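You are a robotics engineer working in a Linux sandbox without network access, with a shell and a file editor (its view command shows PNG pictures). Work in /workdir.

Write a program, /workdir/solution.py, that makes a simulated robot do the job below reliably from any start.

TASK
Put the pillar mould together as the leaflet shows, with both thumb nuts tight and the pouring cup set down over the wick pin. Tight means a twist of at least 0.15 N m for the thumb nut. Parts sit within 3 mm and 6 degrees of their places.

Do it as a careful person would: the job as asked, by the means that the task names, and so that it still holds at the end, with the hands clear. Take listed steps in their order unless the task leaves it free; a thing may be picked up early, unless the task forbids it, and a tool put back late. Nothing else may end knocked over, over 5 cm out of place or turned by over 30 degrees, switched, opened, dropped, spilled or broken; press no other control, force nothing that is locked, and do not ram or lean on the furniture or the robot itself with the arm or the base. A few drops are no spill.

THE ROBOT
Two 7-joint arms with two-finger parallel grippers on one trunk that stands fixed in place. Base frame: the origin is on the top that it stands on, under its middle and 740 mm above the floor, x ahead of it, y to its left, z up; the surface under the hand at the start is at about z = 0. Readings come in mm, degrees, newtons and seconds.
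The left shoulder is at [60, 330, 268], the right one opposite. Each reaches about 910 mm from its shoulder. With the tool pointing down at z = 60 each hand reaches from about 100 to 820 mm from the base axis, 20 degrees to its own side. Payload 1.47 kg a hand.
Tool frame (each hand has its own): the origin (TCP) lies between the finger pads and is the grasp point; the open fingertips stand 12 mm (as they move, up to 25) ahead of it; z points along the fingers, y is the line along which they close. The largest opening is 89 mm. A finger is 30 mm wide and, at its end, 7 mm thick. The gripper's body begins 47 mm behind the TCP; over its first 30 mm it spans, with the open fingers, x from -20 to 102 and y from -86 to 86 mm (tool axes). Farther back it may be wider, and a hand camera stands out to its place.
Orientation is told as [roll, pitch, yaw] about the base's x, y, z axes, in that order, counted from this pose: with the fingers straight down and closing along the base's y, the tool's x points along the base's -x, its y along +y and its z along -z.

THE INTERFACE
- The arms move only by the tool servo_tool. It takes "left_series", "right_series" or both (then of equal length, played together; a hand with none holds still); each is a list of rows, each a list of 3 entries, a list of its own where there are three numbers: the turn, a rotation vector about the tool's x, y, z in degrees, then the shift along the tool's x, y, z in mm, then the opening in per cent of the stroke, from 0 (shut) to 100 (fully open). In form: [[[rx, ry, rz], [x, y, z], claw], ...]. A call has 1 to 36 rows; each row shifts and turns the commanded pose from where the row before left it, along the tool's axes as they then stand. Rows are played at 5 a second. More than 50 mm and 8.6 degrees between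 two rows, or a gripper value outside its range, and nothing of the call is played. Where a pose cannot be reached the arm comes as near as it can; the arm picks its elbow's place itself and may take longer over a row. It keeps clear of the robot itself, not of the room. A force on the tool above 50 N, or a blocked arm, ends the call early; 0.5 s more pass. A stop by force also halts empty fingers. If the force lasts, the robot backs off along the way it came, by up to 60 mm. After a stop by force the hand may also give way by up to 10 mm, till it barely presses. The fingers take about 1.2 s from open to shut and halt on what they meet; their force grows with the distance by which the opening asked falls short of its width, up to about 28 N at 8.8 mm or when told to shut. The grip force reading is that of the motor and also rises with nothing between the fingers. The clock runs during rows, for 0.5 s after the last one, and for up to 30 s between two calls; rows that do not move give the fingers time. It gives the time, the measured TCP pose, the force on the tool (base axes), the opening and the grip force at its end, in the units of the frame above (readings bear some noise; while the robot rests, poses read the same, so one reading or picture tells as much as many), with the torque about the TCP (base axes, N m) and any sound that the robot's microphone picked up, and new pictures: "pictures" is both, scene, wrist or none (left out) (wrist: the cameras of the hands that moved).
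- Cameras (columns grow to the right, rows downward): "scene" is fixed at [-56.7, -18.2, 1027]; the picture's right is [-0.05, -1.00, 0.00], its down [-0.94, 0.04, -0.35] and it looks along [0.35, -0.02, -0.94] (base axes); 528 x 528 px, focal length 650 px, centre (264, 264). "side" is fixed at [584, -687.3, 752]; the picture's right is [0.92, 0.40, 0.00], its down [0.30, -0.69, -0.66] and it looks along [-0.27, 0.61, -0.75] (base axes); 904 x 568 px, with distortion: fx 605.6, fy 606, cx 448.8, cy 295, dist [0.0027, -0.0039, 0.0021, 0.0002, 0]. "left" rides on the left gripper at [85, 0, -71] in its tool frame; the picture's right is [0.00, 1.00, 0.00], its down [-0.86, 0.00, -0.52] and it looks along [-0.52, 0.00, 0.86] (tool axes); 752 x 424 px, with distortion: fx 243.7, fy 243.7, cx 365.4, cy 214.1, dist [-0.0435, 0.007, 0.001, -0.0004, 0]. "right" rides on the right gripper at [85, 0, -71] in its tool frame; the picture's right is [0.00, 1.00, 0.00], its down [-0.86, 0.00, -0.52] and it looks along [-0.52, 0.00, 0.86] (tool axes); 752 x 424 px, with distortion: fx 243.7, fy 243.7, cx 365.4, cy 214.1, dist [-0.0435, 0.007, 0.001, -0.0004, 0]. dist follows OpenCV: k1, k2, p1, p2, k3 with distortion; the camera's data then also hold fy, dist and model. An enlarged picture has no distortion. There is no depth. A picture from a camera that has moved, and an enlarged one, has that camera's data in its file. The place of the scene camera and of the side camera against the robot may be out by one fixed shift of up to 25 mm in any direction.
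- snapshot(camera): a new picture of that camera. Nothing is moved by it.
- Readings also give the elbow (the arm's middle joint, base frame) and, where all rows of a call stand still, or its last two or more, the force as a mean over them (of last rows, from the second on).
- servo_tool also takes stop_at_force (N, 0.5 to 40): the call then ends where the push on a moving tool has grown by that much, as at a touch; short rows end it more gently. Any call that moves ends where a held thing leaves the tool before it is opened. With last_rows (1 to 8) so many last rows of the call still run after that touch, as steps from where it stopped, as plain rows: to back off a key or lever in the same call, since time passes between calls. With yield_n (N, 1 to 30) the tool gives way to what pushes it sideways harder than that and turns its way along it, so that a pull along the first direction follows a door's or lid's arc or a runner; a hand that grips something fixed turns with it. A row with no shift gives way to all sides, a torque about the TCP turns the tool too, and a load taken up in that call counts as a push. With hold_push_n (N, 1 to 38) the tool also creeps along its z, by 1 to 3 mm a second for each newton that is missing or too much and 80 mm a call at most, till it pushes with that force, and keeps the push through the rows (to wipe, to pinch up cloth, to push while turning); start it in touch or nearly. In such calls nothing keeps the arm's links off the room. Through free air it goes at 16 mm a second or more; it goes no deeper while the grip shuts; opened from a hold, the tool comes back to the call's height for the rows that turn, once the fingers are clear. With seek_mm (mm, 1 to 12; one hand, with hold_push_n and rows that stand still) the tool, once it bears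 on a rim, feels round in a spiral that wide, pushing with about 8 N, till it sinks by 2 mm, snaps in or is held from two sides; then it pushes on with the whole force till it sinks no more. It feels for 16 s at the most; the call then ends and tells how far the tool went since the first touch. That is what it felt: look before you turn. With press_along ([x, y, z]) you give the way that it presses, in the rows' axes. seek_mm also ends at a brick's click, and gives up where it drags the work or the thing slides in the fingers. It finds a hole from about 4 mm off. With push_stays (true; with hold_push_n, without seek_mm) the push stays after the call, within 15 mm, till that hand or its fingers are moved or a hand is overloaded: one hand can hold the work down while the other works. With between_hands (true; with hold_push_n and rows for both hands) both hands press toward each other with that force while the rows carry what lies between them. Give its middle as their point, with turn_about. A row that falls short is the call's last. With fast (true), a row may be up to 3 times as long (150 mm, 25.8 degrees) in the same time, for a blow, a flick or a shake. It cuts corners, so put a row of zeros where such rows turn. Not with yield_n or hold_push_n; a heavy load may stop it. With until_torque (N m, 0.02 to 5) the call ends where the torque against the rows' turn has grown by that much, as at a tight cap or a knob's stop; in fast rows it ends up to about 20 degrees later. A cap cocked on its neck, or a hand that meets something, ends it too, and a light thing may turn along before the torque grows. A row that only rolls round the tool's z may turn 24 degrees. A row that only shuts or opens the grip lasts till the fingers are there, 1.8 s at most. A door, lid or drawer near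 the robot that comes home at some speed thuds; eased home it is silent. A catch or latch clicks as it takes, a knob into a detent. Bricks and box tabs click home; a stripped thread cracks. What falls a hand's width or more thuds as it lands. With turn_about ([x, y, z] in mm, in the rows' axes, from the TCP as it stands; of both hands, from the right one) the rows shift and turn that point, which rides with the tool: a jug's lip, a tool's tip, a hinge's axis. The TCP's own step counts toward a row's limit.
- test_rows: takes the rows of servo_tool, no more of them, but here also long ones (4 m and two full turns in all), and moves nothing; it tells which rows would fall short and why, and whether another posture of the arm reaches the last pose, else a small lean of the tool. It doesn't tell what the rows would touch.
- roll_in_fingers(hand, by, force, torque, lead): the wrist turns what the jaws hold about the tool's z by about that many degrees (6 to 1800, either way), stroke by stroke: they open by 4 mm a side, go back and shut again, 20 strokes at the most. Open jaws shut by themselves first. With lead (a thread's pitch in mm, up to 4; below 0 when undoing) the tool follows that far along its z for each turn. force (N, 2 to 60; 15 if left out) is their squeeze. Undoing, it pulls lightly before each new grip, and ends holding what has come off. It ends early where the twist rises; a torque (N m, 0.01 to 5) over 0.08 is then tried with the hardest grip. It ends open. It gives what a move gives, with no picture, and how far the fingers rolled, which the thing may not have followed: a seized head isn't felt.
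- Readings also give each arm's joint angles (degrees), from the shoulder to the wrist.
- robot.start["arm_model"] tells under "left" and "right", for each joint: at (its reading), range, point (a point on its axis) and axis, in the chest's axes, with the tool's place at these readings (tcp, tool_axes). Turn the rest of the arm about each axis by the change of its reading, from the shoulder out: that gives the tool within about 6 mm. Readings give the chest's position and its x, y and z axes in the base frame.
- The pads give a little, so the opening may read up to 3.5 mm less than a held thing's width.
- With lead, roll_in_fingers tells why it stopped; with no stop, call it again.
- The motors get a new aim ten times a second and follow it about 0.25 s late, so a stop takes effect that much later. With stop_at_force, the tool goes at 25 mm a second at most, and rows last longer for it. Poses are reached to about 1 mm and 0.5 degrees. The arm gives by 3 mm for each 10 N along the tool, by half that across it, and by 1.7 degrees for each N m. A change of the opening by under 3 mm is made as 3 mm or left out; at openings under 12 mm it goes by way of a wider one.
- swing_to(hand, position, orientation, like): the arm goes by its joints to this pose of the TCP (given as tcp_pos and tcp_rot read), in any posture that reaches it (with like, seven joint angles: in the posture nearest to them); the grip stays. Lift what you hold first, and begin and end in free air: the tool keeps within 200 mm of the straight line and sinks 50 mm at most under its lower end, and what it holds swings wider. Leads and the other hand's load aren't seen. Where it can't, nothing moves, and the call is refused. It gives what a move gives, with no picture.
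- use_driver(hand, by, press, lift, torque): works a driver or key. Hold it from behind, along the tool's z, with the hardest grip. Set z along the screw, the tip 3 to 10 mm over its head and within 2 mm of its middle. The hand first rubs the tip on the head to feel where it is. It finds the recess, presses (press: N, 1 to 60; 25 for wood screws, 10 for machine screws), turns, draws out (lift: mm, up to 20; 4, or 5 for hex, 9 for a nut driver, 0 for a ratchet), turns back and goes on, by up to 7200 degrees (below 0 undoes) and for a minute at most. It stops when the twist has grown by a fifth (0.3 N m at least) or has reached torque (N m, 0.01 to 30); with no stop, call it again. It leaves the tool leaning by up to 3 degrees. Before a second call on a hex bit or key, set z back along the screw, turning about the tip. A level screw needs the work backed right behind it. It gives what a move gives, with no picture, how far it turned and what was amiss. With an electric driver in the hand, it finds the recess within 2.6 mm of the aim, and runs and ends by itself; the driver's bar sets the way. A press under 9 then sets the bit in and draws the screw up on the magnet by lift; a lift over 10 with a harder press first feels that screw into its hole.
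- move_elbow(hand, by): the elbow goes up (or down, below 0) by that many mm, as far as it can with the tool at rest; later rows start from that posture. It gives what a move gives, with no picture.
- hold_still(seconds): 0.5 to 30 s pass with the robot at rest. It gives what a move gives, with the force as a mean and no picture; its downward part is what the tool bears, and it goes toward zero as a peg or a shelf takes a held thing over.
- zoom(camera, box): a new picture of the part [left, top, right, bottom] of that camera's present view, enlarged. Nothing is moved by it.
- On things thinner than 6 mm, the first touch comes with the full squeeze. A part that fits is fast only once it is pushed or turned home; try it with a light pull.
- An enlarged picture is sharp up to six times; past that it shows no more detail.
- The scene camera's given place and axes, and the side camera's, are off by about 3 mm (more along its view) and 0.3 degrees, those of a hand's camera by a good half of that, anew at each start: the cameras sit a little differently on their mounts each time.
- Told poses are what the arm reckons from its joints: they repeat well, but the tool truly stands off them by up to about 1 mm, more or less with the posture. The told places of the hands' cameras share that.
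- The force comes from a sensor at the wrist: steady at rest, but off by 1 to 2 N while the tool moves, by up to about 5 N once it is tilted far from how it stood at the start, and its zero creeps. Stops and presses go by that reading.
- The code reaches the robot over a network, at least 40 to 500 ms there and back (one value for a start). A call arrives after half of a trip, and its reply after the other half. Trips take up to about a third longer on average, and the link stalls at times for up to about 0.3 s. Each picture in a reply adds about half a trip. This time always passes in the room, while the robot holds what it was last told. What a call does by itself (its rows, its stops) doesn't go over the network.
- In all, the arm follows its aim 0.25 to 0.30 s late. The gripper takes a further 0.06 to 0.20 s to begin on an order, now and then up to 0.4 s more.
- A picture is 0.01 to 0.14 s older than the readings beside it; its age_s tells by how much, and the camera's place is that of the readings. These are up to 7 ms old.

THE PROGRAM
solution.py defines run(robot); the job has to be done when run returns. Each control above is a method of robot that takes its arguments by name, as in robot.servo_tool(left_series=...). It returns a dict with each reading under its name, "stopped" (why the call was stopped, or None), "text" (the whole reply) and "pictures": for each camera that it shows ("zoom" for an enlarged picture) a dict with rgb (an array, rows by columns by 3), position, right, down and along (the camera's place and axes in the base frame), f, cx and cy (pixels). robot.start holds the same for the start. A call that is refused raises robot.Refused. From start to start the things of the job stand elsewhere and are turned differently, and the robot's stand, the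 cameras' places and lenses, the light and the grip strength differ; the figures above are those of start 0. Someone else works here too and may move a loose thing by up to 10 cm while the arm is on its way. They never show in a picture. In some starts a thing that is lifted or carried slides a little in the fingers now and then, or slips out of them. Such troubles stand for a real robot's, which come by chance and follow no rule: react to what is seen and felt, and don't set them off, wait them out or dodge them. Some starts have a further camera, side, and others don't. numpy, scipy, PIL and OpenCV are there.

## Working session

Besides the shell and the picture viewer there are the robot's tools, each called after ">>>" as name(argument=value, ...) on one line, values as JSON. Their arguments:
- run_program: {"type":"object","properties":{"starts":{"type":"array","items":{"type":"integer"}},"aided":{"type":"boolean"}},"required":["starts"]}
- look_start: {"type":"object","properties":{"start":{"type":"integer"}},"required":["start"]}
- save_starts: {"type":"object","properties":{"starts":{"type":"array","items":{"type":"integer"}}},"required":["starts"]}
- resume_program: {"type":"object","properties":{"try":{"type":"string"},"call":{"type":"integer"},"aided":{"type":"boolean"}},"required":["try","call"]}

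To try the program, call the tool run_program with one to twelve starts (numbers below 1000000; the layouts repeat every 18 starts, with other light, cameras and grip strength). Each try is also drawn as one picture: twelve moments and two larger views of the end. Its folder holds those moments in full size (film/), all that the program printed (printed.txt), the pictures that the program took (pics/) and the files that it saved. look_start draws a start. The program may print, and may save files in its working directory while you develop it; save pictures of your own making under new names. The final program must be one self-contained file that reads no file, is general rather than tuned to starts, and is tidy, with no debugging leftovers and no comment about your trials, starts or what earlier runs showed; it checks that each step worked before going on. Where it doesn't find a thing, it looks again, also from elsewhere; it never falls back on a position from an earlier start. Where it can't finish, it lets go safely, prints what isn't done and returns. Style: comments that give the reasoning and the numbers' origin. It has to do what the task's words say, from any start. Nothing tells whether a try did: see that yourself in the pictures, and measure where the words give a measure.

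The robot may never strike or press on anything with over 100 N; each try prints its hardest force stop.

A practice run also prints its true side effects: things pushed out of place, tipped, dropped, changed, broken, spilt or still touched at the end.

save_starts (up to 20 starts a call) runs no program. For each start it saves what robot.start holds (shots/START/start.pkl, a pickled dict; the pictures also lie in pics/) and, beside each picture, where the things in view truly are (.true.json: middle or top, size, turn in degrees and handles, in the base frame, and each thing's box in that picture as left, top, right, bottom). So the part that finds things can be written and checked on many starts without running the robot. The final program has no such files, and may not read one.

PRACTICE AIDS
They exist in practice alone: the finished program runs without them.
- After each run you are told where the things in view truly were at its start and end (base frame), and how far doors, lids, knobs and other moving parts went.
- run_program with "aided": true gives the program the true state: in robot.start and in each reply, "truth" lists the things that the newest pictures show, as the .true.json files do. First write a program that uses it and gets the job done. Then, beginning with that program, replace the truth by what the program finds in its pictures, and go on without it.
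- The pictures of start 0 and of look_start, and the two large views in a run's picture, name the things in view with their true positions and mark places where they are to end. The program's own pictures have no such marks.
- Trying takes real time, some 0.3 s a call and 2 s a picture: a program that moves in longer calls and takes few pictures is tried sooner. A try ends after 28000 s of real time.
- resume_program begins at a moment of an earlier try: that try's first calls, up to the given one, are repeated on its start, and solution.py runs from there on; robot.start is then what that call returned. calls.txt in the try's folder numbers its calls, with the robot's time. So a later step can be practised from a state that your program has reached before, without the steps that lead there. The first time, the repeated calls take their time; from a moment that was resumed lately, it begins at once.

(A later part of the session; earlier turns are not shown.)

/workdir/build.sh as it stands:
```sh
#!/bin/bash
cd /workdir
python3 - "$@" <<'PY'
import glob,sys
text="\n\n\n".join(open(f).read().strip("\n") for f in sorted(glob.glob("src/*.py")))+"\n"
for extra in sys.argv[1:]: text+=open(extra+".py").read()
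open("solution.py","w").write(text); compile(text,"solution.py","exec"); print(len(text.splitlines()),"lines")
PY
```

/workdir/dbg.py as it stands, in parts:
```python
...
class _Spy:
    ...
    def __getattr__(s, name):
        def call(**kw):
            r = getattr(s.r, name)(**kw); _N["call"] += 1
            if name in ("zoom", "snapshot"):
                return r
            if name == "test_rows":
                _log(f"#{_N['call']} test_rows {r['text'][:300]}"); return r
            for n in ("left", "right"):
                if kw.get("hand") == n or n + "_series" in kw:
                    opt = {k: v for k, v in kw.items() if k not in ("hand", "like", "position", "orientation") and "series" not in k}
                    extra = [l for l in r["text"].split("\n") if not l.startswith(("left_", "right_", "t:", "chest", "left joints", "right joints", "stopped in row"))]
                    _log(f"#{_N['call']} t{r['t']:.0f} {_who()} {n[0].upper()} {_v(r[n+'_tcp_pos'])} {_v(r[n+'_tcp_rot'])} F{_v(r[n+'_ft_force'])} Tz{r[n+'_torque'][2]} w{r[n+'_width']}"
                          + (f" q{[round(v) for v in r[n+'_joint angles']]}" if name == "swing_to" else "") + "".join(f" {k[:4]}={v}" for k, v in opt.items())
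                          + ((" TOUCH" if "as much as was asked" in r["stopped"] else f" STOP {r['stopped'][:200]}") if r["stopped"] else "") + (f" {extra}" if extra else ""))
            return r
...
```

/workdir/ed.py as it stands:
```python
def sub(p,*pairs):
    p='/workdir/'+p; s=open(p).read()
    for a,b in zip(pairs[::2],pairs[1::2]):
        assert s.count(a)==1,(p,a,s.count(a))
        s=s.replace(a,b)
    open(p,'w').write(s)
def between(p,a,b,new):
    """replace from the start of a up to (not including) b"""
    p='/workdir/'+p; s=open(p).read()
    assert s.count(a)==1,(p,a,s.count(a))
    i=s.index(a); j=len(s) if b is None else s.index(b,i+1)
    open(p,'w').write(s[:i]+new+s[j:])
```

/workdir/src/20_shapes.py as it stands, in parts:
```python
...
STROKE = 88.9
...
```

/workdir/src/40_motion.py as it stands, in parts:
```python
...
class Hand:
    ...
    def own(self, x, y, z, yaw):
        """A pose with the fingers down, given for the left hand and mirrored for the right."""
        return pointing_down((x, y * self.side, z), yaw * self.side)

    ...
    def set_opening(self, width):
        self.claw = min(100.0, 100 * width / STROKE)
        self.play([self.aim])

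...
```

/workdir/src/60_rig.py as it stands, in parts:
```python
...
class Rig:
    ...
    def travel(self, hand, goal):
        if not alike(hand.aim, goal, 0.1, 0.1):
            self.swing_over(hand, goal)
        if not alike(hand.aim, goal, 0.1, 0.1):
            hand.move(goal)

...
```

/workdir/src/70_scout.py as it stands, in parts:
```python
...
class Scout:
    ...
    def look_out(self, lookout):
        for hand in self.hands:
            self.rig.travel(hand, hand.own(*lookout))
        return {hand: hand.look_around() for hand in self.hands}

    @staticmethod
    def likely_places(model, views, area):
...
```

View /workdir/v/f.png

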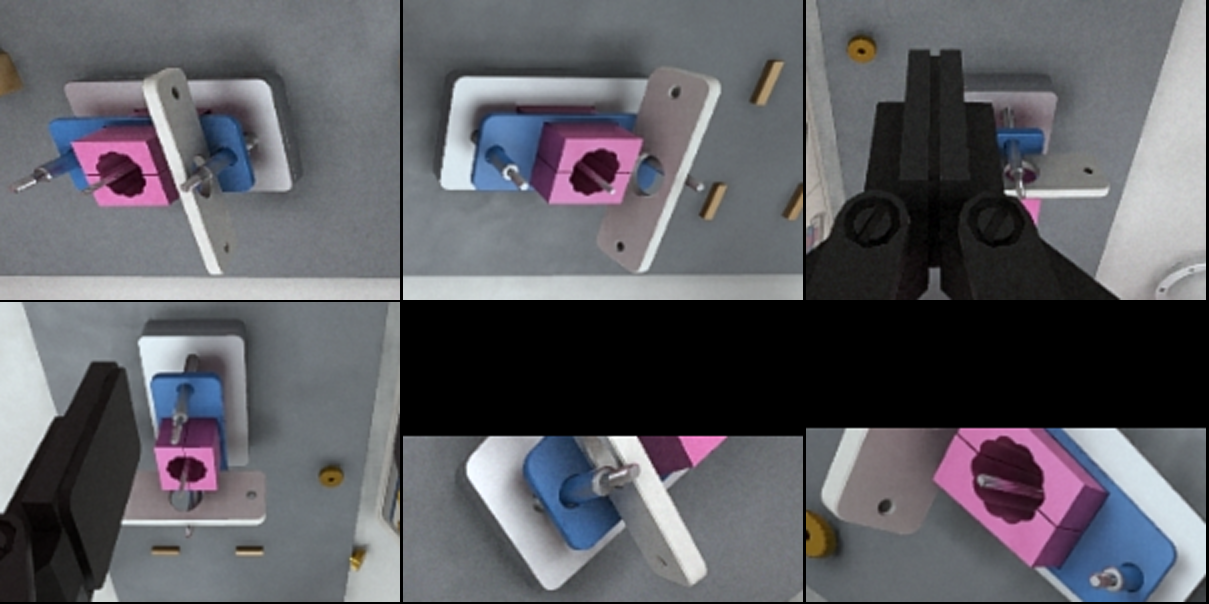

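```bash
cd /workdir && cat > e.py <<'EOF'
from ed import *
sub('src/70_scout.py',
'''            self.rig.travel(hand, hand.own(*lookout))
''','''            self.rig.travel(hand, hand.own(*lookout))
            if hand.claw < 100:  # shut fingers stand in the middle of the picture
                hand.set_opening(STROKE)
''')
sub('dbg.py','''"left joints", "right joints", "stopped in row"))]''','''"left joints", "right joints", "stopped"))]''',
'''f" STOP {r['stopped'][:200]}"''','''f" STOP {r['stopped'].split('):')[-1][:60]}"''')
EOF
python3 e.py && ./build.sh dbg
```

```text
2125 lines
```

>>> run_program(starts=[2,3,5,6,7,8,9,10])

```text
start 2: the program ran to its end; ended at 1992 s after 694 calls; force stops 0; side effects: none; picture: runs/015_start2/film.png
truly, at the start (base frame, mm): wick pin middle [363.0, 230.0, 75.0], turned -90.0 degrees; mould half middle [252.0, 414.0, 49.0], turned -14.0 degrees; mould half middle [207.0, 122.0, 49.0], turned -76.0 degrees; clamp collar middle [248.0, -140.0, 21.0], turned -90.0 degrees; top plate middle [353.0, -140.0, 21.0], turned -90.0 degrees; pouring cup middle [384.0, 308.0, 25.0], turned -46.0 degrees; thumb nut middle [422.0, 8.0, 16.0], turned 140.0 degrees; thumb nut middle [355.0, -238.0, 16.0], turned -66.0 degrees; mould base middle [313.0, 80.0, 70.0], turned -90.0 degrees; pillar mould leaflet middle [590.0, 80.0, 133.0], turned -90.0 degrees; grey work board middle [323.0, 80.0, 17.0], turned -90.0 degrees
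truly, at the end (base frame, mm): wick pin middle [313.0, 80.0, 75.0], turned -122.0 degrees; mould half middle [324.0, 79.0, 67.0], turned -92.0 degrees; mould half middle [302.0, 80.0, 67.0], turned 88.0 degrees; clamp collar middle [314.0, 79.0, 71.0], turned -92.0 degrees; top plate middle [313.0, 80.0, 111.0], turned 88.0 degrees; pouring cup middle [364.0, 273.0, 28.0], turned 112.0 degrees; thumb nut middle [311.0, 24.0, 122.0], turned -83.0 degrees; thumb nut middle [315.0, 136.0, 122.0], turned -55.0 degrees
Setback while trying to fit the top plate: the top plate has slipped out of the fingers.
Setback while trying to fit the top plate: the top plate is not on its seat.
Setback while trying to fit the top plate: the top plate has slipped out of the fingers.
Setback while trying to fit the top plate: the right hand was stopped: stopped in row 1 (right hand): the held thing left the tool; the commanded pose is now the measured one.
Setback while trying to tighten the first thumb nut: the first thumb nut has not come down tight on the plate.
Setback while trying to tighten the first thumb nut: the first thumb nut has not come down tight on the plate.
Setback while trying to fit the pouring cup: the pouring cup has slipped out of the fingers.
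Setback while trying to fit the pouring cup: no hand gets at the pouring cup.
Setback while trying to fit the pouring cup: no hand gets at the pouring cup.
Setback while trying to fit the pouring cup: no hand gets at the pouring cup.
Setback while trying to fit the pouring cup: no hand gets at the pouring cup.
Setback while trying to fit the pouring cup: no hand gets at the pouring cup.
Setback while trying to fit the pouring cup: no hand gets at the pouring cup.
Setback while trying to fit the pouring cup: no hand gets at the pouring cup.
Setback while trying to fit the pouring cup: no hand gets at the pouring cup.
Giving up: too many setbacks. Not done: fit the pouring cup.
cpu 61 pictures 225 calls 694

start 3: the program ran to its end; ended at 939 s after 430 calls; force stops 0; side effects: none; picture: runs/015_start3/film.png
truly, at the start (base frame, mm): wick pin middle [413.0, 230.0, 75.0], turned -90.0 degrees; mould half middle [259.0, 242.0, 49.0], turned 48.0 degrees; mould half middle [250.0, 321.0, 49.0], turned -33.0 degrees; clamp collar middle [298.0, -140.0, 21.0], turned -90.0 degrees; top plate middle [403.0, -140.0, 21.0], turned -90.0 degrees; pouring cup middle [330.0, 325.0, 25.0], turned -125.0 degrees; thumb nut middle [499.0, -26.0, 16.0], turned 151.0 degrees; thumb nut middle [531.0, -190.0, 16.0], turned -22.0 degrees; pillar mould leaflet middle [644.0, 102.0, 133.0], turned -91.0 degrees; mould base middle [363.0, 80.0, 70.0], turned -90.0 degrees; grey work board middle [373.0, 80.0, 17.0], turned -90.0 degrees
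truly, at the end (base frame, mm): wick pin middle [363.0, 80.0, 75.0], turned -120.0 degrees; mould half middle [374.0, 79.0, 67.0], turned -91.0 degrees; mould half middle [351.0, 80.0, 67.0], turned 90.0 degrees; clamp collar middle [363.0, 79.0, 71.0], turned -90.0 degrees; top plate middle [363.0, 80.0, 111.0], turned -91.0 degrees; pouring cup middle [363.0, 81.0, 124.0], turned 144.0 degrees; thumb nut middle [363.0, 136.0, 122.0], turned 71.0 degrees; thumb nut middle [362.0, 24.0, 122.0], turned -71.0 degrees
The mould is put together, both nuts are tight and the cup is on.
cpu 34 pictures 108 calls 430

start 5: the program ran to its end; ended at 981 s after 440 calls; force stops 0; side effects: none; picture: runs/015_start5/film.png
truly, at the start (base frame, mm): wick pin middle [413.0, 230.0, 75.0], turned -90.0 degrees; mould half middle [250.0, 39.0, 49.0], turned 99.0 degrees; mould half middle [240.0, 387.0, 49.0], turned -125.0 degrees; clamp collar middle [298.0, -140.0, 21.0], turned -90.0 degrees; top plate middle [403.0, -140.0, 21.0], turned -90.0 degrees; pouring cup middle [514.0, 359.0, 25.0], turned 116.0 degrees; thumb nut middle [442.0, 161.0, 16.0], turned -58.0 degrees; thumb nut middle [433.0, -249.0, 16.0], turned -17.0 degrees; pillar mould leaflet middle [650.0, 77.0, 133.0], turned -90.0 degrees; mould base middle [363.0, 80.0, 70.0], turned -90.0 degrees; grey work board middle [373.0, 80.0, 17.0], turned -90.0 degrees
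truly, at the end (base frame, mm): wick pin middle [363.0, 80.0, 75.0], turned -120.0 degrees; mould half middle [351.0, 79.0, 67.0], turned 90.0 degrees; mould half middle [374.0, 79.0, 67.0], turned -90.0 degrees; clamp collar middle [363.0, 80.0, 71.0], turned -90.0 degrees; top plate middle [363.0, 80.0, 111.0], turned -90.0 degrees; pouring cup middle [363.0, 79.0, 124.0], turned 86.0 degrees; thumb nut middle [363.0, 136.0, 122.0], turned 14.0 degrees; thumb nut middle [362.0, 24.0, 122.0], turned -43.0 degrees
Setback while trying to fit the second thumb nut: the fingers did not close on the thumb nut.
The mould is put together, both nuts are tight and the cup is on.
cpu 44 pictures 114 calls 440

start 6: the program ran to its end; ended at 931 s after 469 calls; force stops 0; side effects: none; picture: runs/015_start6/film.png
truly, at the start (base frame, mm): wick pin middle [413.0, 30.0, 75.0], turned -90.0 degrees; mould half middle [261.0, -64.0, 49.0], turned 117.0 degrees; mould half middle [251.0, 164.0, 49.0], turned 131.0 degrees; clamp collar middle [298.0, -340.0, 21.0], turned -90.0 degrees; top plate middle [403.0, -340.0, 21.0], turned -90.0 degrees; pouring cup middle [506.0, 161.0, 25.0], turned -80.0 degrees; thumb nut middle [488.0, -47.0, 16.0], turned 89.0 degrees; thumb nut middle [483.0, -410.0, 16.0], turned -117.0 degrees; mould base middle [363.0, -120.0, 70.0], turned -90.0 degrees; grey work board middle [373.0, -120.0, 17.0], turned -90.0 degrees; pillar mould leaflet middle [650.0, -112.0, 133.0], turned -91.0 degrees
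truly, at the end (base frame, mm): wick pin middle [363.0, -120.0, 75.0], turned -90.0 degrees; mould half middle [352.0, -120.0, 67.0], turned 90.0 degrees; mould half middle [374.0, -120.0, 67.0], turned -90.0 degrees; clamp collar middle [364.0, -120.0, 71.0], turned 90.0 degrees; top plate middle [363.0, -120.0, 111.0], turned -90.0 degrees; pouring cup middle [363.0, -120.0, 124.0], turned -80.0 degrees; thumb nut middle [363.0, -64.0, 122.0], turned 64.0 degrees; thumb nut middle [363.0, -176.0, 122.0], turned -109.0 degrees
Setback while trying to fit the second mould half: the mould half has slipped out of the fingers.
Setback while trying to fit the second thumb nut: the thumb nut is not where it was.
Setback while trying to fit the second thumb nut: the thumb nut has slipped out of the fingers.
The mould is put together, both nuts are tight and the cup is on.
cpu 42 pictures 134 calls 469

start 7: the program ran to its end; ended at 895 s after 465 calls; force stops 0; side effects: none; picture: runs/015_start7/film.png
truly, at the start (base frame, mm): wick pin middle [413.0, 80.0, 75.0], turned -90.0 degrees; mould half middle [221.0, -116.0, 49.0], turned -45.0 degrees; mould half middle [230.0, 19.0, 49.0], turned -17.0 degrees; clamp collar middle [298.0, -290.0, 21.0], turned -90.0 degrees; top plate middle [403.0, -290.0, 21.0], turned -90.0 degrees; pouring cup middle [368.0, 150.0, 25.0], turned -46.0 degrees; thumb nut middle [506.0, -34.0, 16.0], turned 52.0 degrees; thumb nut middle [410.0, -403.0, 16.0], turned 47.0 degrees; pillar mould leaflet middle [640.0, -70.0, 133.0], turned -90.0 degrees; mould base middle [363.0, -70.0, 70.0], turned -90.0 degrees; grey work board middle [373.0, -70.0, 17.0], turned -90.0 degrees
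truly, at the end (base frame, mm): wick pin middle [361.0, -63.0, 90.0], turned -95.0 degrees; mould half middle [352.0, -70.0, 67.0], turned 90.0 degrees; mould half middle [374.0, -69.0, 67.0], turned -90.0 degrees; clamp collar middle [363.0, -70.0, 71.0], turned -90.0 degrees; top plate middle [363.0, -70.0, 111.0], turned -90.0 degrees; pouring cup middle [363.0, -70.0, 124.0], turned -45.0 degrees; thumb nut middle [363.0, -126.0, 122.0], turned -121.0 degrees; thumb nut middle [363.0, -14.0, 122.0], turned 57.0 degrees
Setback while trying to fit the second thumb nut: the thumb nut is not where it was.
Setback while trying to fit the second thumb nut: no hand gets at the thumb nut.
The mould is put together, both nuts are tight and the cup is on.
cpu 39 pictures 124 calls 465

start 8: the program ran to its end; ended at 243 s after 169 calls; force stops 0; side effects: none; picture: runs/015_start8/film.png
truly, at the start (base frame, mm): wick pin middle [363.0, 180.0, 75.0], turned -90.0 degrees; mould half middle [201.0, -57.0, 49.0], turned -4.0 degrees; mould half middle [195.0, 63.0, 49.0], turned 33.0 degrees; clamp collar middle [248.0, -190.0, 21.0], turned -90.0 degrees; top plate middle [353.0, -190.0, 21.0], turned -90.0 degrees; pouring cup middle [288.0, 286.0, 25.0], turned 157.0 degrees; thumb nut middle [434.0, 56.0, 16.0], turned -137.0 degrees; thumb nut middle [449.0, -307.0, 16.0], turned -21.0 degrees; mould base middle [313.0, 30.0, 70.0], turned -90.0 degrees; pillar mould leaflet middle [590.0, 30.0, 133.0], turned -90.0 degrees; grey work board middle [323.0, 30.0, 17.0], turned -90.0 degrees
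truly, at the end (base frame, mm): wick pin middle [314.0, 28.0, 75.0], turned -120.0 degrees; mould half middle [324.0, 30.0, 67.0], turned -90.0 degrees; mould half middle [302.0, 29.0, 67.0], turned 90.0 degrees; clamp collar middle [259.0, -248.0, 17.0], turned -93.0 degrees; top plate middle [353.0, -190.0, 21.0], turned -90.0 degrees; pouring cup middle [288.0, 286.0, 25.0], turned 157.0 degrees; thumb nut middle [434.0, 56.0, 16.0], turned -137.0 degrees; thumb nut middle [449.0, -307.0, 16.0], turned -21.0 degrees; mould base middle [313.0, 30.0, 70.0], turned -90.0 degrees; grey work board middle [323.0, 30.0, 17.0], turned -90.0 degrees; pillar mould leaflet middle [590.0, 30.0, 133.0], turned -90.0 degrees
Setback while trying to fit the clamp collar: the clamp collar has slipped out of the fingers.
Setback while trying to fit the clamp collar: the right arm has no posture for a pose.
Setback while trying to fit the clamp collar: the clamp collar is not to be found.
Setback while trying to fit the clamp collar: the right arm has no posture for a pose.
Setback while trying to fit the clamp collar: the clamp collar is not to be found.
Setback while trying to fit the clamp collar: the right arm has no posture for a pose.
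Setback while trying to fit the clamp collar: the clamp collar is not to be found.
Setback while trying to fit the clamp collar: the right arm has no posture for a pose.
Setback while trying to fit the clamp collar: the clamp collar is not to be found.
Giving up: too many setbacks. Not done: fit the clamp collar, fit the top plate, fit the first thumb nut, tighten the first thumb nut, fit the second thumb nut, tighten the second thumb nut, fit the pouring cup.
Setback while withdrawing: the left arm was stopped: stopped (left hand): the held thing left the tool; the commanded pose is now the measured one.
cpu 22 pictures 48 calls 169

start 9: the program ran to its end; ended at 447 s after 399 calls; force stops 0; side effects: none; picture: runs/015_start9/film.png
truly, at the start (base frame, mm): wick pin middle [413.0, 180.0, 75.0], turned -90.0 degrees; mould half middle [257.0, 357.0, 49.0], turned 119.0 degrees; mould half middle [261.0, 266.0, 49.0], turned 99.0 degrees; clamp collar middle [298.0, -190.0, 21.0], turned -90.0 degrees; top plate middle [403.0, -190.0, 21.0], turned -90.0 degrees; pouring cup middle [460.0, 294.0, 25.0], turned -77.0 degrees; thumb nut middle [465.0, -61.0, 16.0], turned -84.0 degrees; thumb nut middle [465.0, -259.0, 16.0], turned 106.0 degrees; mould base middle [363.0, 30.0, 70.0], turned -90.0 degrees; grey work board middle [373.0, 30.0, 17.0], turned -90.0 degrees; pillar mould leaflet middle [646.0, 40.0, 133.0], turned -90.0 degrees
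truly, at the end (base frame, mm): wick pin middle [363.0, 30.0, 75.0], turned -119.0 degrees; mould half middle [374.0, 30.0, 67.0], turned -90.0 degrees; mould half middle [351.0, 30.0, 67.0], turned 90.0 degrees; clamp collar middle [363.0, 30.0, 71.0], turned -90.0 degrees; top plate middle [419.0, -187.0, 40.0], turned -86.0 degrees; pouring cup middle [460.0, 294.0, 25.0], turned -77.0 degrees; thumb nut middle [465.0, -61.0, 16.0], turned -84.0 degrees; thumb nut middle [465.0, -259.0, 16.0], turned 106.0 degrees
Setback while trying to fit the top plate: the top plate has slipped out of the fingers.
Setback while trying to fit the top plate: the right arm was stopped: stopped (right hand): the held thing left the tool; the commanded pose is now the measured one.
Setback while trying to fit the top plate: no hand gets at the top plate.
Setback while trying to fit the top plate: no hand gets at the top plate.
Setback while trying to fit the top plate: no hand gets at the top plate.
Setback while trying to fit the top plate: no hand gets at the top plate.
Setback while trying to fit the top plate: no hand gets at the top plate.
Setback while trying to fit the top plate: no hand gets at the top plate.
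Setback while trying to fit the top plate: no hand gets at the top plate.
Giving up: too many setbacks. Not done: fit the top plate, fit the first thumb nut, tighten the first thumb nut, fit the second thumb nut, tighten the second thumb nut, fit the pouring cup.
cpu 42 pictures 154 calls 399

start 10: the program ran to its end; ended at 294 s after 191 calls; force stops 0; side effects: none; picture: runs/015_start10/film.png
truly, at the start (base frame, mm): wick pin middle [413.0, 180.0, 75.0], turned -90.0 degrees; mould half middle [234.0, 50.0, 20.0], turned 162.0 degrees; mould half middle [232.0, 174.0, 49.0], turned 127.0 degrees; clamp collar middle [298.0, -190.0, 21.0], turned -90.0 degrees; top plate middle [403.0, -190.0, 21.0], turned -90.0 degrees; pouring cup middle [382.0, 303.0, 25.0], turned -100.0 degrees; thumb nut middle [467.0, 35.0, 16.0], turned -167.0 degrees; thumb nut middle [351.0, -295.0, 16.0], turned -62.0 degrees; mould base middle [363.0, 30.0, 70.0], turned -90.0 degrees; grey work board middle [373.0, 30.0, 17.0], turned -90.0 degrees; pillar mould leaflet middle [650.0, 51.0, 133.0], turned -90.0 degrees
truly, at the end (base frame, mm): wick pin middle [363.0, 29.0, 75.0], turned -90.0 degrees; mould half middle [374.0, 31.0, 67.0], turned -90.0 degrees; mould half middle [352.0, 30.0, 67.0], turned 90.0 degrees; clamp collar middle [298.0, -186.0, 21.0], turned -79.0 degrees; top plate middle [403.0, -190.0, 21.0], turned -90.0 degrees; pouring cup middle [382.0, 303.0, 25.0], turned -100.0 degrees; thumb nut middle [467.0, 35.0, 16.0], turned -167.0 degrees; thumb nut middle [351.0, -295.0, 16.0], turned -62.0 degrees
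Setback while trying to fit the clamp collar: the clamp collar has slipped out of the fingers.
Setback while trying to fit the clamp collar: the right arm has no posture for a pose.
Setback while trying to fit the clamp collar: the clamp collar is not to be found.
Setback while trying to fit the clamp collar: the right arm has no posture for a pose.
Setback while trying to fit the clamp collar: the clamp collar is not to be found.
Setback while trying to fit the clamp collar: the right arm has no posture for a pose.
Setback while trying to fit the clamp collar: the clamp collar is not to be found.
Setback while trying to fit the clamp collar: the right arm has no posture for a pose.
Setback while trying to fit the clamp collar: the clamp collar is not to be found.
Giving up: too many setbacks. Not done: fit the clamp collar, fit the top plate, fit the first thumb nut, tighten the first thumb nut, fit the second thumb nut, tighten the second thumb nut, fit the pouring cup.
cpu 22 pictures 51 calls 191
```

```bash
cd /workdir; grep -B4 -A12 "slipped" runs/015_start10/log.txt | cut -c1-200 | head -24; echo; grep -B3 -A5 "slipped" runs/015_start8/log.txt | cut -c1-200 | head -12; tail -5 runs/015_start8/log.txt | cut -c1-200; echo ==== 7; grep -E "wick pin|insert|lower" runs/015_start7/log.txt | head -36 | cut -c1-190
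```

```text
#185 t281 feel<pick L (299.0,-222.1,40.5) (0.2,0.0,90.1) F(0.1,-0.2,-0.7) Tz0.01 w74.4 stop=4
#186 t283 set_opening<pick L (299.0,-222.0,40.6) (0.2,0.0,90.1) F(0.2,-0.2,-0.4) Tz0.01 w56.1
#187 t285 feel<pick L (298.9,-222.1,70.3) (0.2,0.0,90.1) F(0.3,-0.2,-1.3) Tz0.0 w56.1 stop=15
#188 t287 move<rise L (299.1,-221.4,192.4) (-0.1,0.3,90.1) F(0.3,0.0,-0.7) Tz0.01 w12.1 STOP  the held thing left the tool; the commanded pose is now the
Setback while trying to fit the clamp collar: the clamp collar has slipped out of the fingers.
Setback while trying to fit the clamp collar: the right arm has no posture for a pose.
Setback while trying to fit the clamp collar: the clamp collar is not to be found.
Setback while trying to fit the clamp collar: the right arm has no posture for a pose.
Setback while trying to fit the clamp collar: the clamp collar is not to be found.
Setback while trying to fit the clamp collar: the right arm has no posture for a pose.
Setback while trying to fit the clamp collar: the clamp collar is not to be found.
Setback while trying to fit the clamp collar: the right arm has no posture for a pose.
Setback while trying to fit the clamp collar: the clamp collar is not to be found.
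Giving up: too many setbacks. Not done: fit the clamp collar, fit the top plate, fit the first thumb nut, tighten the first thumb nut, fit the second thumb nut, tighten the second thumb nut, fit the p
#191 t293 swing<swing_clear_of_things L (439.5,400.4,399.5) (0.1,-0.1,180.0) F(-0.1,-0.3,-0.9) Tz-0.02 w0.0 q[-10, -16, 0, 105, 0, 91, -10]
cpu 22 pictures 51 calls 191

#164 t235 set_opening<pick L (247.5,-219.8,39.1) (0.1,-0.2,89.8) F(0.0,-0.1,0.8) Tz0.01 w56.1
#165 t236 feel<pick L (247.3,-219.5,69.0) (0.1,-0.2,89.8) F(-0.3,-0.2,-0.1) Tz-0.01 w56.1 stop=15
#166 t238 move<rise L (247.2,-219.6,193.0) (0.1,-0.2,89.8) F(-0.2,0.0,0.3) Tz-0.01 w51.3
Setback while trying to fit the clamp collar: the clamp collar has slipped out of the fingers.
Setback while trying to fit the clamp collar: the right arm has no posture for a pose.
Setback while trying to fit the clamp collar: the clamp collar is not to be found.
Setback while trying to fit the clamp collar: the right arm has no posture for a pose.
Setback while trying to fit the clamp collar: the clamp collar is not to be found.
Setback while trying to fit the clamp collar: the right arm has no posture for a pose.
Setback while trying to fit the clamp collar: the clamp collar is not to be found.
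Giving up: too many setbacks. Not done: fit the clamp collar, fit the top plate, fit the first thumb nut, tighten the first thumb nut, fit the second thumb nut, tighten the second thumb nut, fit the p
#169 t243 swing<swing_clear_of_things L (247.3,-219.7,193.2) (0.1,-0.2,89.8) F(-0.1,-0.1,0.3) Tz-0.01 w0.0 q[71, 23, 0, 92, 0, 65, -19] STOP  the held thing left the tool; the commanded pose is now th
Setback while withdrawing: the left arm was stopped: stopped (left hand): the held thing left the tool; the commanded pose is now the measured one.
cpu 22 pictures 48 calls 169
==== 7
   fit5 recognise<find_stand wick pin (412.63,80.64,74.48) yaw -0.18 tilt 0.34 share 0.98 moved (-0.0,0.1,-0.0) (0.1,0.3,0.0)
   fit16 confirm<pick wick pin (413.15,80.66,74.47) yaw -0.18 tilt 0.36 share 0.94 moved (0.5,0.0,-0.0) (0.0,0.0,-0.0)
   fit17 confirm<pick wick pin (413.25,79.99,74.64) yaw -0.18 tilt 0.34 share 0.91 moved (0.1,-0.8,0.2) (-0.1,-0.0,0.0)
   fit18 sight_load<insert wick pin (363.94,-68.69,230.53) yaw -0.21 tilt 0.08 share 0.96 moved (-0.1,0.0,-0.1) (-0.0,0.0,0.0)
   fit19 sight_base<insert mould base (362.90,-69.92,69.50) yaw -90.21 tilt 0.01 share 0.95 moved (-0.1,0.1,0.0) (0.0,-0.0,-0.2)
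#64 t93 move<lower L (363.2,-61.5,283.9) (0.1,-0.3,29.8) F(-0.1,0.2,-0.4) Tz-0.01 w4.0
#65 t98 feel<lower L (363.3,-61.1,170.6) (0.1,-0.3,29.8) F(-0.2,0.0,-0.2) Tz0.0 w4.0 stop=4
#66 t101 feel<insert L (364.0,-60.8,142.5) (0.1,-0.3,29.8) F(-0.3,0.5,0.6) Tz0.0 w4.0 stop=2 TOUCH
#67 t102 move<insert L (362.6,-61.0,151.3) (0.0,-0.3,29.8) F(-0.3,0.2,-0.1) Tz-0.01 w4.0
#68 t102 move<lower L (363.0,-69.8,151.5) (0.1,-0.3,29.9) F(-0.3,0.4,-0.3) Tz0.0 w4.0
#69 t103 feel<lower L (362.5,-70.0,151.6) (0.1,-0.3,29.8) F(-0.3,0.4,-0.3) Tz0.0 w4.0 stop=4
   fit20 sight_load<insert wick pin (362.52,-69.84,98.50) yaw -0.20 tilt 0.16 share 0.99 moved (-0.1,-0.0,-0.0) (-0.1,-0.0,0.0)
   fit21 sight_base<insert mould base (363.10,-70.03,69.50) yaw -90.17 tilt 0.02 share 0.91 moved (0.2,-0.1,0.0) (0.0,0.0,0.0)
#77 t110 feel<insert L (362.9,-70.6,127.5) (0.1,-0.3,29.8) F(-0.4,0.7,0.5) Tz0.0 w4.0 stop=4 TOUCH
   fit23 inspect<fit_part wick pin (362.49,-69.36,74.41) yaw -0.18 tilt 0.96 share 0.93 moved (0.8,0.3,-0.1) (-0.3,-0.9,0.0)
   fit26 sight_load<insert mould half (348.65,-69.86,208.29) yaw 89.51 tilt 0.29 share 0.99 moved (0.4,0.0,-0.2) (-0.0,-0.2,0.1)
   fit27 sight_base<insert mould base (362.90,-70.00,69.50) yaw -90.16 tilt 0.03 share 0.97 moved (0.2,0.0,0.0) (0.0,0.0,0.0)
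#102 t139 move<lower L (342.5,-70.0,248.7) (-0.2,0.0,179.6) F(-0.3,0.1,-0.7) Tz-0.01 w46.0
#103 t145 feel<lower L (342.4,-69.9,123.8) (-0.2,0.0,179.6) F(-0.2,0.3,-0.7) Tz-0.01 w46.0 stop=4
   fit28 sight_load<insert mould half (348.54,-69.76,83.14) yaw 89.45 tilt 0.27 share 0.98 moved (0.0,-0.0,0.0) (-0.0,-0.0,0.1)
   fit29 sight_base<insert mould base (362.91,-70.13,69.50) yaw -90.15 tilt 0.03 share 0.96 moved (0.0,-0.1,0.0) (0.0,0.0,0.0)
#111 t151 feel<insert L (346.0,-70.2,107.8) (-0.3,-0.1,-179.9) F(-0.7,0.7,0.4) Tz-0.01 w46.0 stop=8 TOUCH
   fit40 sight_load<insert mould half (377.70,-69.97,208.65) yaw -89.87 tilt 0.44 share 0.43 moved (0.4,0.1,-0.8) (-0.0,-0.3,-0.1)
   fit41 sight_load<insert mould half (377.73,-69.96,202.50) yaw -89.94 tilt 0.75 share 0.99 moved (0.6,0.1,5.4) (-0.0,-0.6,-0.0)
   fit42 sight_base<insert mould base (363.04,-69.88,69.51) yaw -90.01 tilt 0.04 share 0.95 moved (0.1,0.1,0.0) (0.0,-0.0,0.2)
#137 t183 move<lower R (381.7,-69.8,250.2) (0.1,0.4,-179.9) F(0.1,-0.4,-0.7) Tz-0.01 w46.0
#138 t189 feel<lower R (382.9,-69.5,131.6) (0.1,0.4,-180.0) F(0.1,-0.3,-0.5) Tz0.0 w46.0 stop=4
   fit43 sight_load<insert mould half (377.78,-69.49,85.08) yaw -89.96 tilt 0.05 share 0.99 moved (-0.1,-0.0,0.0) (-0.0,0.1,0.0)
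   fit44 sight_base<insert mould base (363.07,-69.83,69.51) yaw -89.97 tilt 0.04 share 0.95 moved (0.0,0.0,-0.0) (0.0,-0.0,0.0)
#146 t195 feel<insert R (379.6,-68.9,114.1) (0.1,0.5,180.0) F(0.5,-1.9,2.9) Tz0.01 w46.0 stop=8
   fit49 sight_load<insert clamp collar (363.42,-70.20,173.68) yaw -90.13 tilt 0.09 share 0.86 moved (0.1,-0.0,-0.0) (0.0,0.1,0.0)
   fit50 sight_base<insert mould base (363.00,-69.79,69.51) yaw -90.19 tilt 0.04 share 0.91 moved (-0.0,0.3,0.0) (0.0,0.0,-0.2)
#172 t230 move<lower L (363.3,-100.8,192.7) (-0.1,0.0,89.9) F(-0.2,0.0,-0.8) Tz0.0 w56.0
#173 t232 feel<lower L (362.8,-100.0,139.2) (-0.1,0.0,90.0) F(-0.1,-0.1,-0.6) Tz0.0 w56.0 stop=4
   fit51 sight_load<insert clamp collar (362.87,-69.41,120.47) yaw -90.13 tilt 0.08 share 0.84 moved (0.0,0.0,-0.0) (0.0,0.0,0.0)
   fit52 sight_base<insert mould base (363.09,-69.66,69.51) yaw -90.14 tilt 0.04 share 0.89 moved (0.1,0.1,-0.0) (0.0,-0.0,0.0)
```

```bash
cd /workdir && ./L 15_7 | awk '/confirm<pick pouring cup/{f=1} f' | grep -vE "test_rows every" | cut -c1-175 | head -50
```

```text
   fit113 confirm<pick pouring cup (368.11,150.15,24.77) yaw 0.02 tilt 0.02 share 0.98 moved (0.6,-0.2,0.1) (0.0,0.0,0.0)
#409 t839 feel<pick L (368.5,150.5,76.3) (0.0,0.1,90.0) F(-0.6,-0.2,-0.2) Tz0.01 w64.4 stop=4
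   fit114 confirm<pick pouring cup (368.10,150.13,24.44) yaw -0.01 tilt 0.14 share 0.97 moved (-0.0,-0.0,-0.3) (0.1,-0.0,-0.0)
#412 t842 move<pick L (368.5,150.5,76.2) (0.0,0.1,90.0) F(-0.5,-0.2,-0.3) Tz0.0 w64.4
#413 t844 feel<pick L (368.8,150.3,42.3) (0.0,0.1,90.0) F(-0.9,-0.3,-0.4) Tz0.0 w64.4 stop=4
#414 t845 set_opening<pick L (368.7,150.2,42.3) (0.0,0.1,90.0) F(-0.7,-0.4,-0.3) Tz0.0 w44.4
#415 t847 feel<pick L (368.2,150.6,72.2) (0.0,0.1,90.0) F(-0.8,-0.5,-0.7) Tz0.0 w44.4 stop=15
#416 t849 move<rise L (367.9,150.2,200.7) (0.0,0.1,90.0) F(-0.8,-0.6,-0.2) Tz-0.01 w44.4
   fit115 sight_load<insert pouring cup (363.83,-69.61,183.94) yaw -0.04 tilt 0.95 share 0.96 moved (0.0,0.0,-0.3) (1.0,0.3,0.0)
   fit116 sight_base<insert mould base (363.05,-69.90,69.51) yaw -90.45 tilt 0.01 share 0.98 moved (-0.1,0.1,-0.0) (0.0,0.0,-0.2)
   fit117 pin_lean<insert wick pin (363.97,-70.95,74.49) yaw -90.45 tilt 1.28 share 0.82 moved (-0.0,-0.0,-0.0) (1.0,0.8,0.0)
#422 t852 move<lower L (363.7,-69.7,201.6) (1.0,0.1,89.6) F(-0.7,-0.2,-0.2) Tz0.0 w44.4
#423 t854 feel<lower L (363.6,-69.5,178.6) (1.0,0.1,89.7) F(-0.7,-0.3,-0.3) Tz0.0 w44.4 stop=4
   fit118 sight_load<insert pouring cup (363.24,-69.48,161.22) yaw -0.37 tilt 0.01 share 0.99 moved (-0.0,-0.0,0.0) (0.1,0.0,-0.0)
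   fit119 sight_base<insert mould base (362.97,-69.99,69.51) yaw -90.43 tilt 0.01 share 0.97 moved (-0.1,-0.1,-0.0) (0.0,0.0,0.0)
#427 t856 feel<home_in L (365.3,-71.6,177.5) (1.0,0.1,89.7) F(-0.8,-0.3,-0.1) Tz0.01 w44.4 stop=4
#428 t857 feel<home_in L (365.2,-71.6,175.3) (1.1,0.1,89.7) F(-0.4,-0.2,-0.4) Tz0.0 w44.4 stop=4
#429 t858 feel<home_in L (364.3,-72.4,173.1) (1.0,0.1,89.2) F(-0.4,-0.6,-0.3) Tz-0.01 w44.4 stop=4
#430 t859 feel<home_in L (365.3,-71.7,170.8) (1.0,0.1,89.7) F(-0.8,-0.6,-0.2) Tz0.0 w44.4 stop=4
#431 t860 feel<insert L (366.0,-72.5,169.9) (1.0,0.1,89.7) F(-0.3,-0.3,0.7) Tz-0.01 w44.4 stop=4 TOUCH
#432 t861 move<insert L (365.4,-72.1,178.8) (1.0,0.1,89.7) F(-0.6,-0.2,-0.4) Tz0.0 w44.4
   fit120 sight_load<insert pouring cup (365.35,-72.29,161.34) yaw -0.37 tilt 0.06 share 0.97 moved (-0.0,-0.0,-0.0) (-0.0,0.0,0.0)
   fit121 sight_base<insert mould base (363.12,-70.21,69.51) yaw -90.47 tilt 0.01 share 0.98 moved (0.1,-0.2,-0.0) (0.0,0.0,-0.0)
#436 t863 feel<home_in L (365.3,-69.9,177.3) (1.0,0.1,89.7) F(-0.6,-0.2,-0.2) Tz0.0 w44.4 stop=4
#437 t864 feel<home_in L (364.2,-70.5,175.0) (1.0,0.1,89.2) F(-0.8,-0.4,-0.3) Tz0.01 w44.4 stop=4
#438 t865 feel<home_in L (365.2,-70.9,173.8) (1.3,-0.2,89.7) F(-0.6,-0.8,-0.4) Tz-0.01 w44.4 stop=4
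#439 t865 feel<home_in L (365.7,-70.6,171.4) (1.3,-0.3,89.7) F(-0.6,-0.3,-0.3) Tz-0.01 w44.4 stop=4
#440 t869 feel<insert L (364.4,-70.1,146.4) (1.1,0.1,89.2) F(-1.2,-0.5,-0.1) Tz0.0 w44.4 stop=4 TOUCH
#441 t869 move<insert L (364.2,-69.3,179.2) (1.0,0.1,89.2) F(-0.6,-0.4,-0.6) Tz-0.01 w44.4
   fit122 sight_load<insert pouring cup (363.81,-69.58,161.64) yaw -0.90 tilt 0.09 share 0.99 moved (0.0,0.0,0.0) (-0.0,-0.0,0.0)
   fit123 sight_base<insert mould base (363.19,-70.19,69.51) yaw -90.46 tilt 0.01 share 0.97 moved (0.1,0.0,-0.0) (0.0,0.0,0.0)
#445 t872 feel<home_in L (364.4,-73.8,178.1) (0.7,-0.3,89.7) F(-0.7,-0.5,-0.6) Tz0.01 w44.4 stop=4
#446 t872 feel<home_in L (365.1,-73.0,175.6) (0.7,-0.3,89.7) F(-0.9,-0.5,-0.2) Tz0.0 w44.4 stop=4
#447 t873 feel<home_in L (365.3,-73.5,173.2) (0.7,-0.3,89.7) F(-0.8,-0.4,-0.2) Tz0.0 w44.4 stop=4
#448 t874 feel<home_in L (364.7,-74.5,171.4) (0.7,-0.3,89.1) F(-0.8,-0.3,0.0) Tz-0.01 w44.4 stop=4
#449 t877 feel<insert L (364.3,-73.1,151.1) (0.8,-0.3,89.7) F(-0.5,-0.6,-0.7) Tz0.0 w44.4 stop=4 TOUCH
#450 t878 move<insert L (364.0,-72.7,179.8) (0.8,-0.3,89.7) F(-0.5,-0.1,-0.1) Tz0.0 w44.4
   fit124 sight_load<insert pouring cup (363.80,-72.84,162.03) yaw -0.39 tilt 0.44 share 0.96 moved (-0.0,-0.0,0.0) (0.0,-0.0,-0.0)
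   fit125 sight_base<insert mould base (363.19,-70.01,69.51) yaw -90.46 tilt 0.01 share 0.98 moved (-0.0,0.2,-0.0) (0.0,0.0,-0.0)
#454 t880 feel<home_in L (363.8,-72.0,178.4) (1.1,0.1,89.1) F(-0.5,-0.7,-0.2) Tz-0.01 w44.4 stop=4
#455 t881 feel<home_in L (363.5,-72.2,175.7) (1.1,0.1,89.6) F(-0.8,-0.2,-0.5) Tz0.0 w44.4 stop=4
#456 t882 feel<home_in L (364.4,-71.4,173.6) (1.1,0.1,89.7) F(-0.3,-0.4,-0.4) Tz0.0 w44.4 stop=4
#457 t882 feel<home_in L (363.6,-72.4,171.5) (1.1,0.1,89.6) F(-0.5,-0.4,-0.3) Tz0.01 w44.4 stop=4
#458 t886 feel<insert L (362.6,-69.9,141.2) (1.0,0.2,89.6) F(1.5,-3.0,-0.7) Tz0.0 w44.4 stop=4 TOUCH
#459 t887 set_opening<release L (362.0,-69.5,141.3) (1.2,-0.1,89.7) F(-0.7,-0.2,-0.3) Tz-0.01 w54.8
#460 t888 move<rise L (361.5,-69.0,192.7) (1.2,0.0,89.6) F(-0.8,-0.3,-0.4) Tz0.0 w54.8
   fit126 sight_base<inspect mould base (362.96,-69.97,69.51) yaw -90.46 tilt 0.01 share 0.95 moved (-0.2,0.0,0.0) (0.0,0.0,0.0)
   fit127 inspect<fit_part pouring cup (362.35,-70.05,123.39) yaw -0.45 tilt 0.14 share 0.99 moved (-0.6,-0.1,-0.1) (-0.1,-0.0,-0.0)
The mould is put together, both nuts are tight and the cup is on.
cpu 39 pictures 124 calls 465
```

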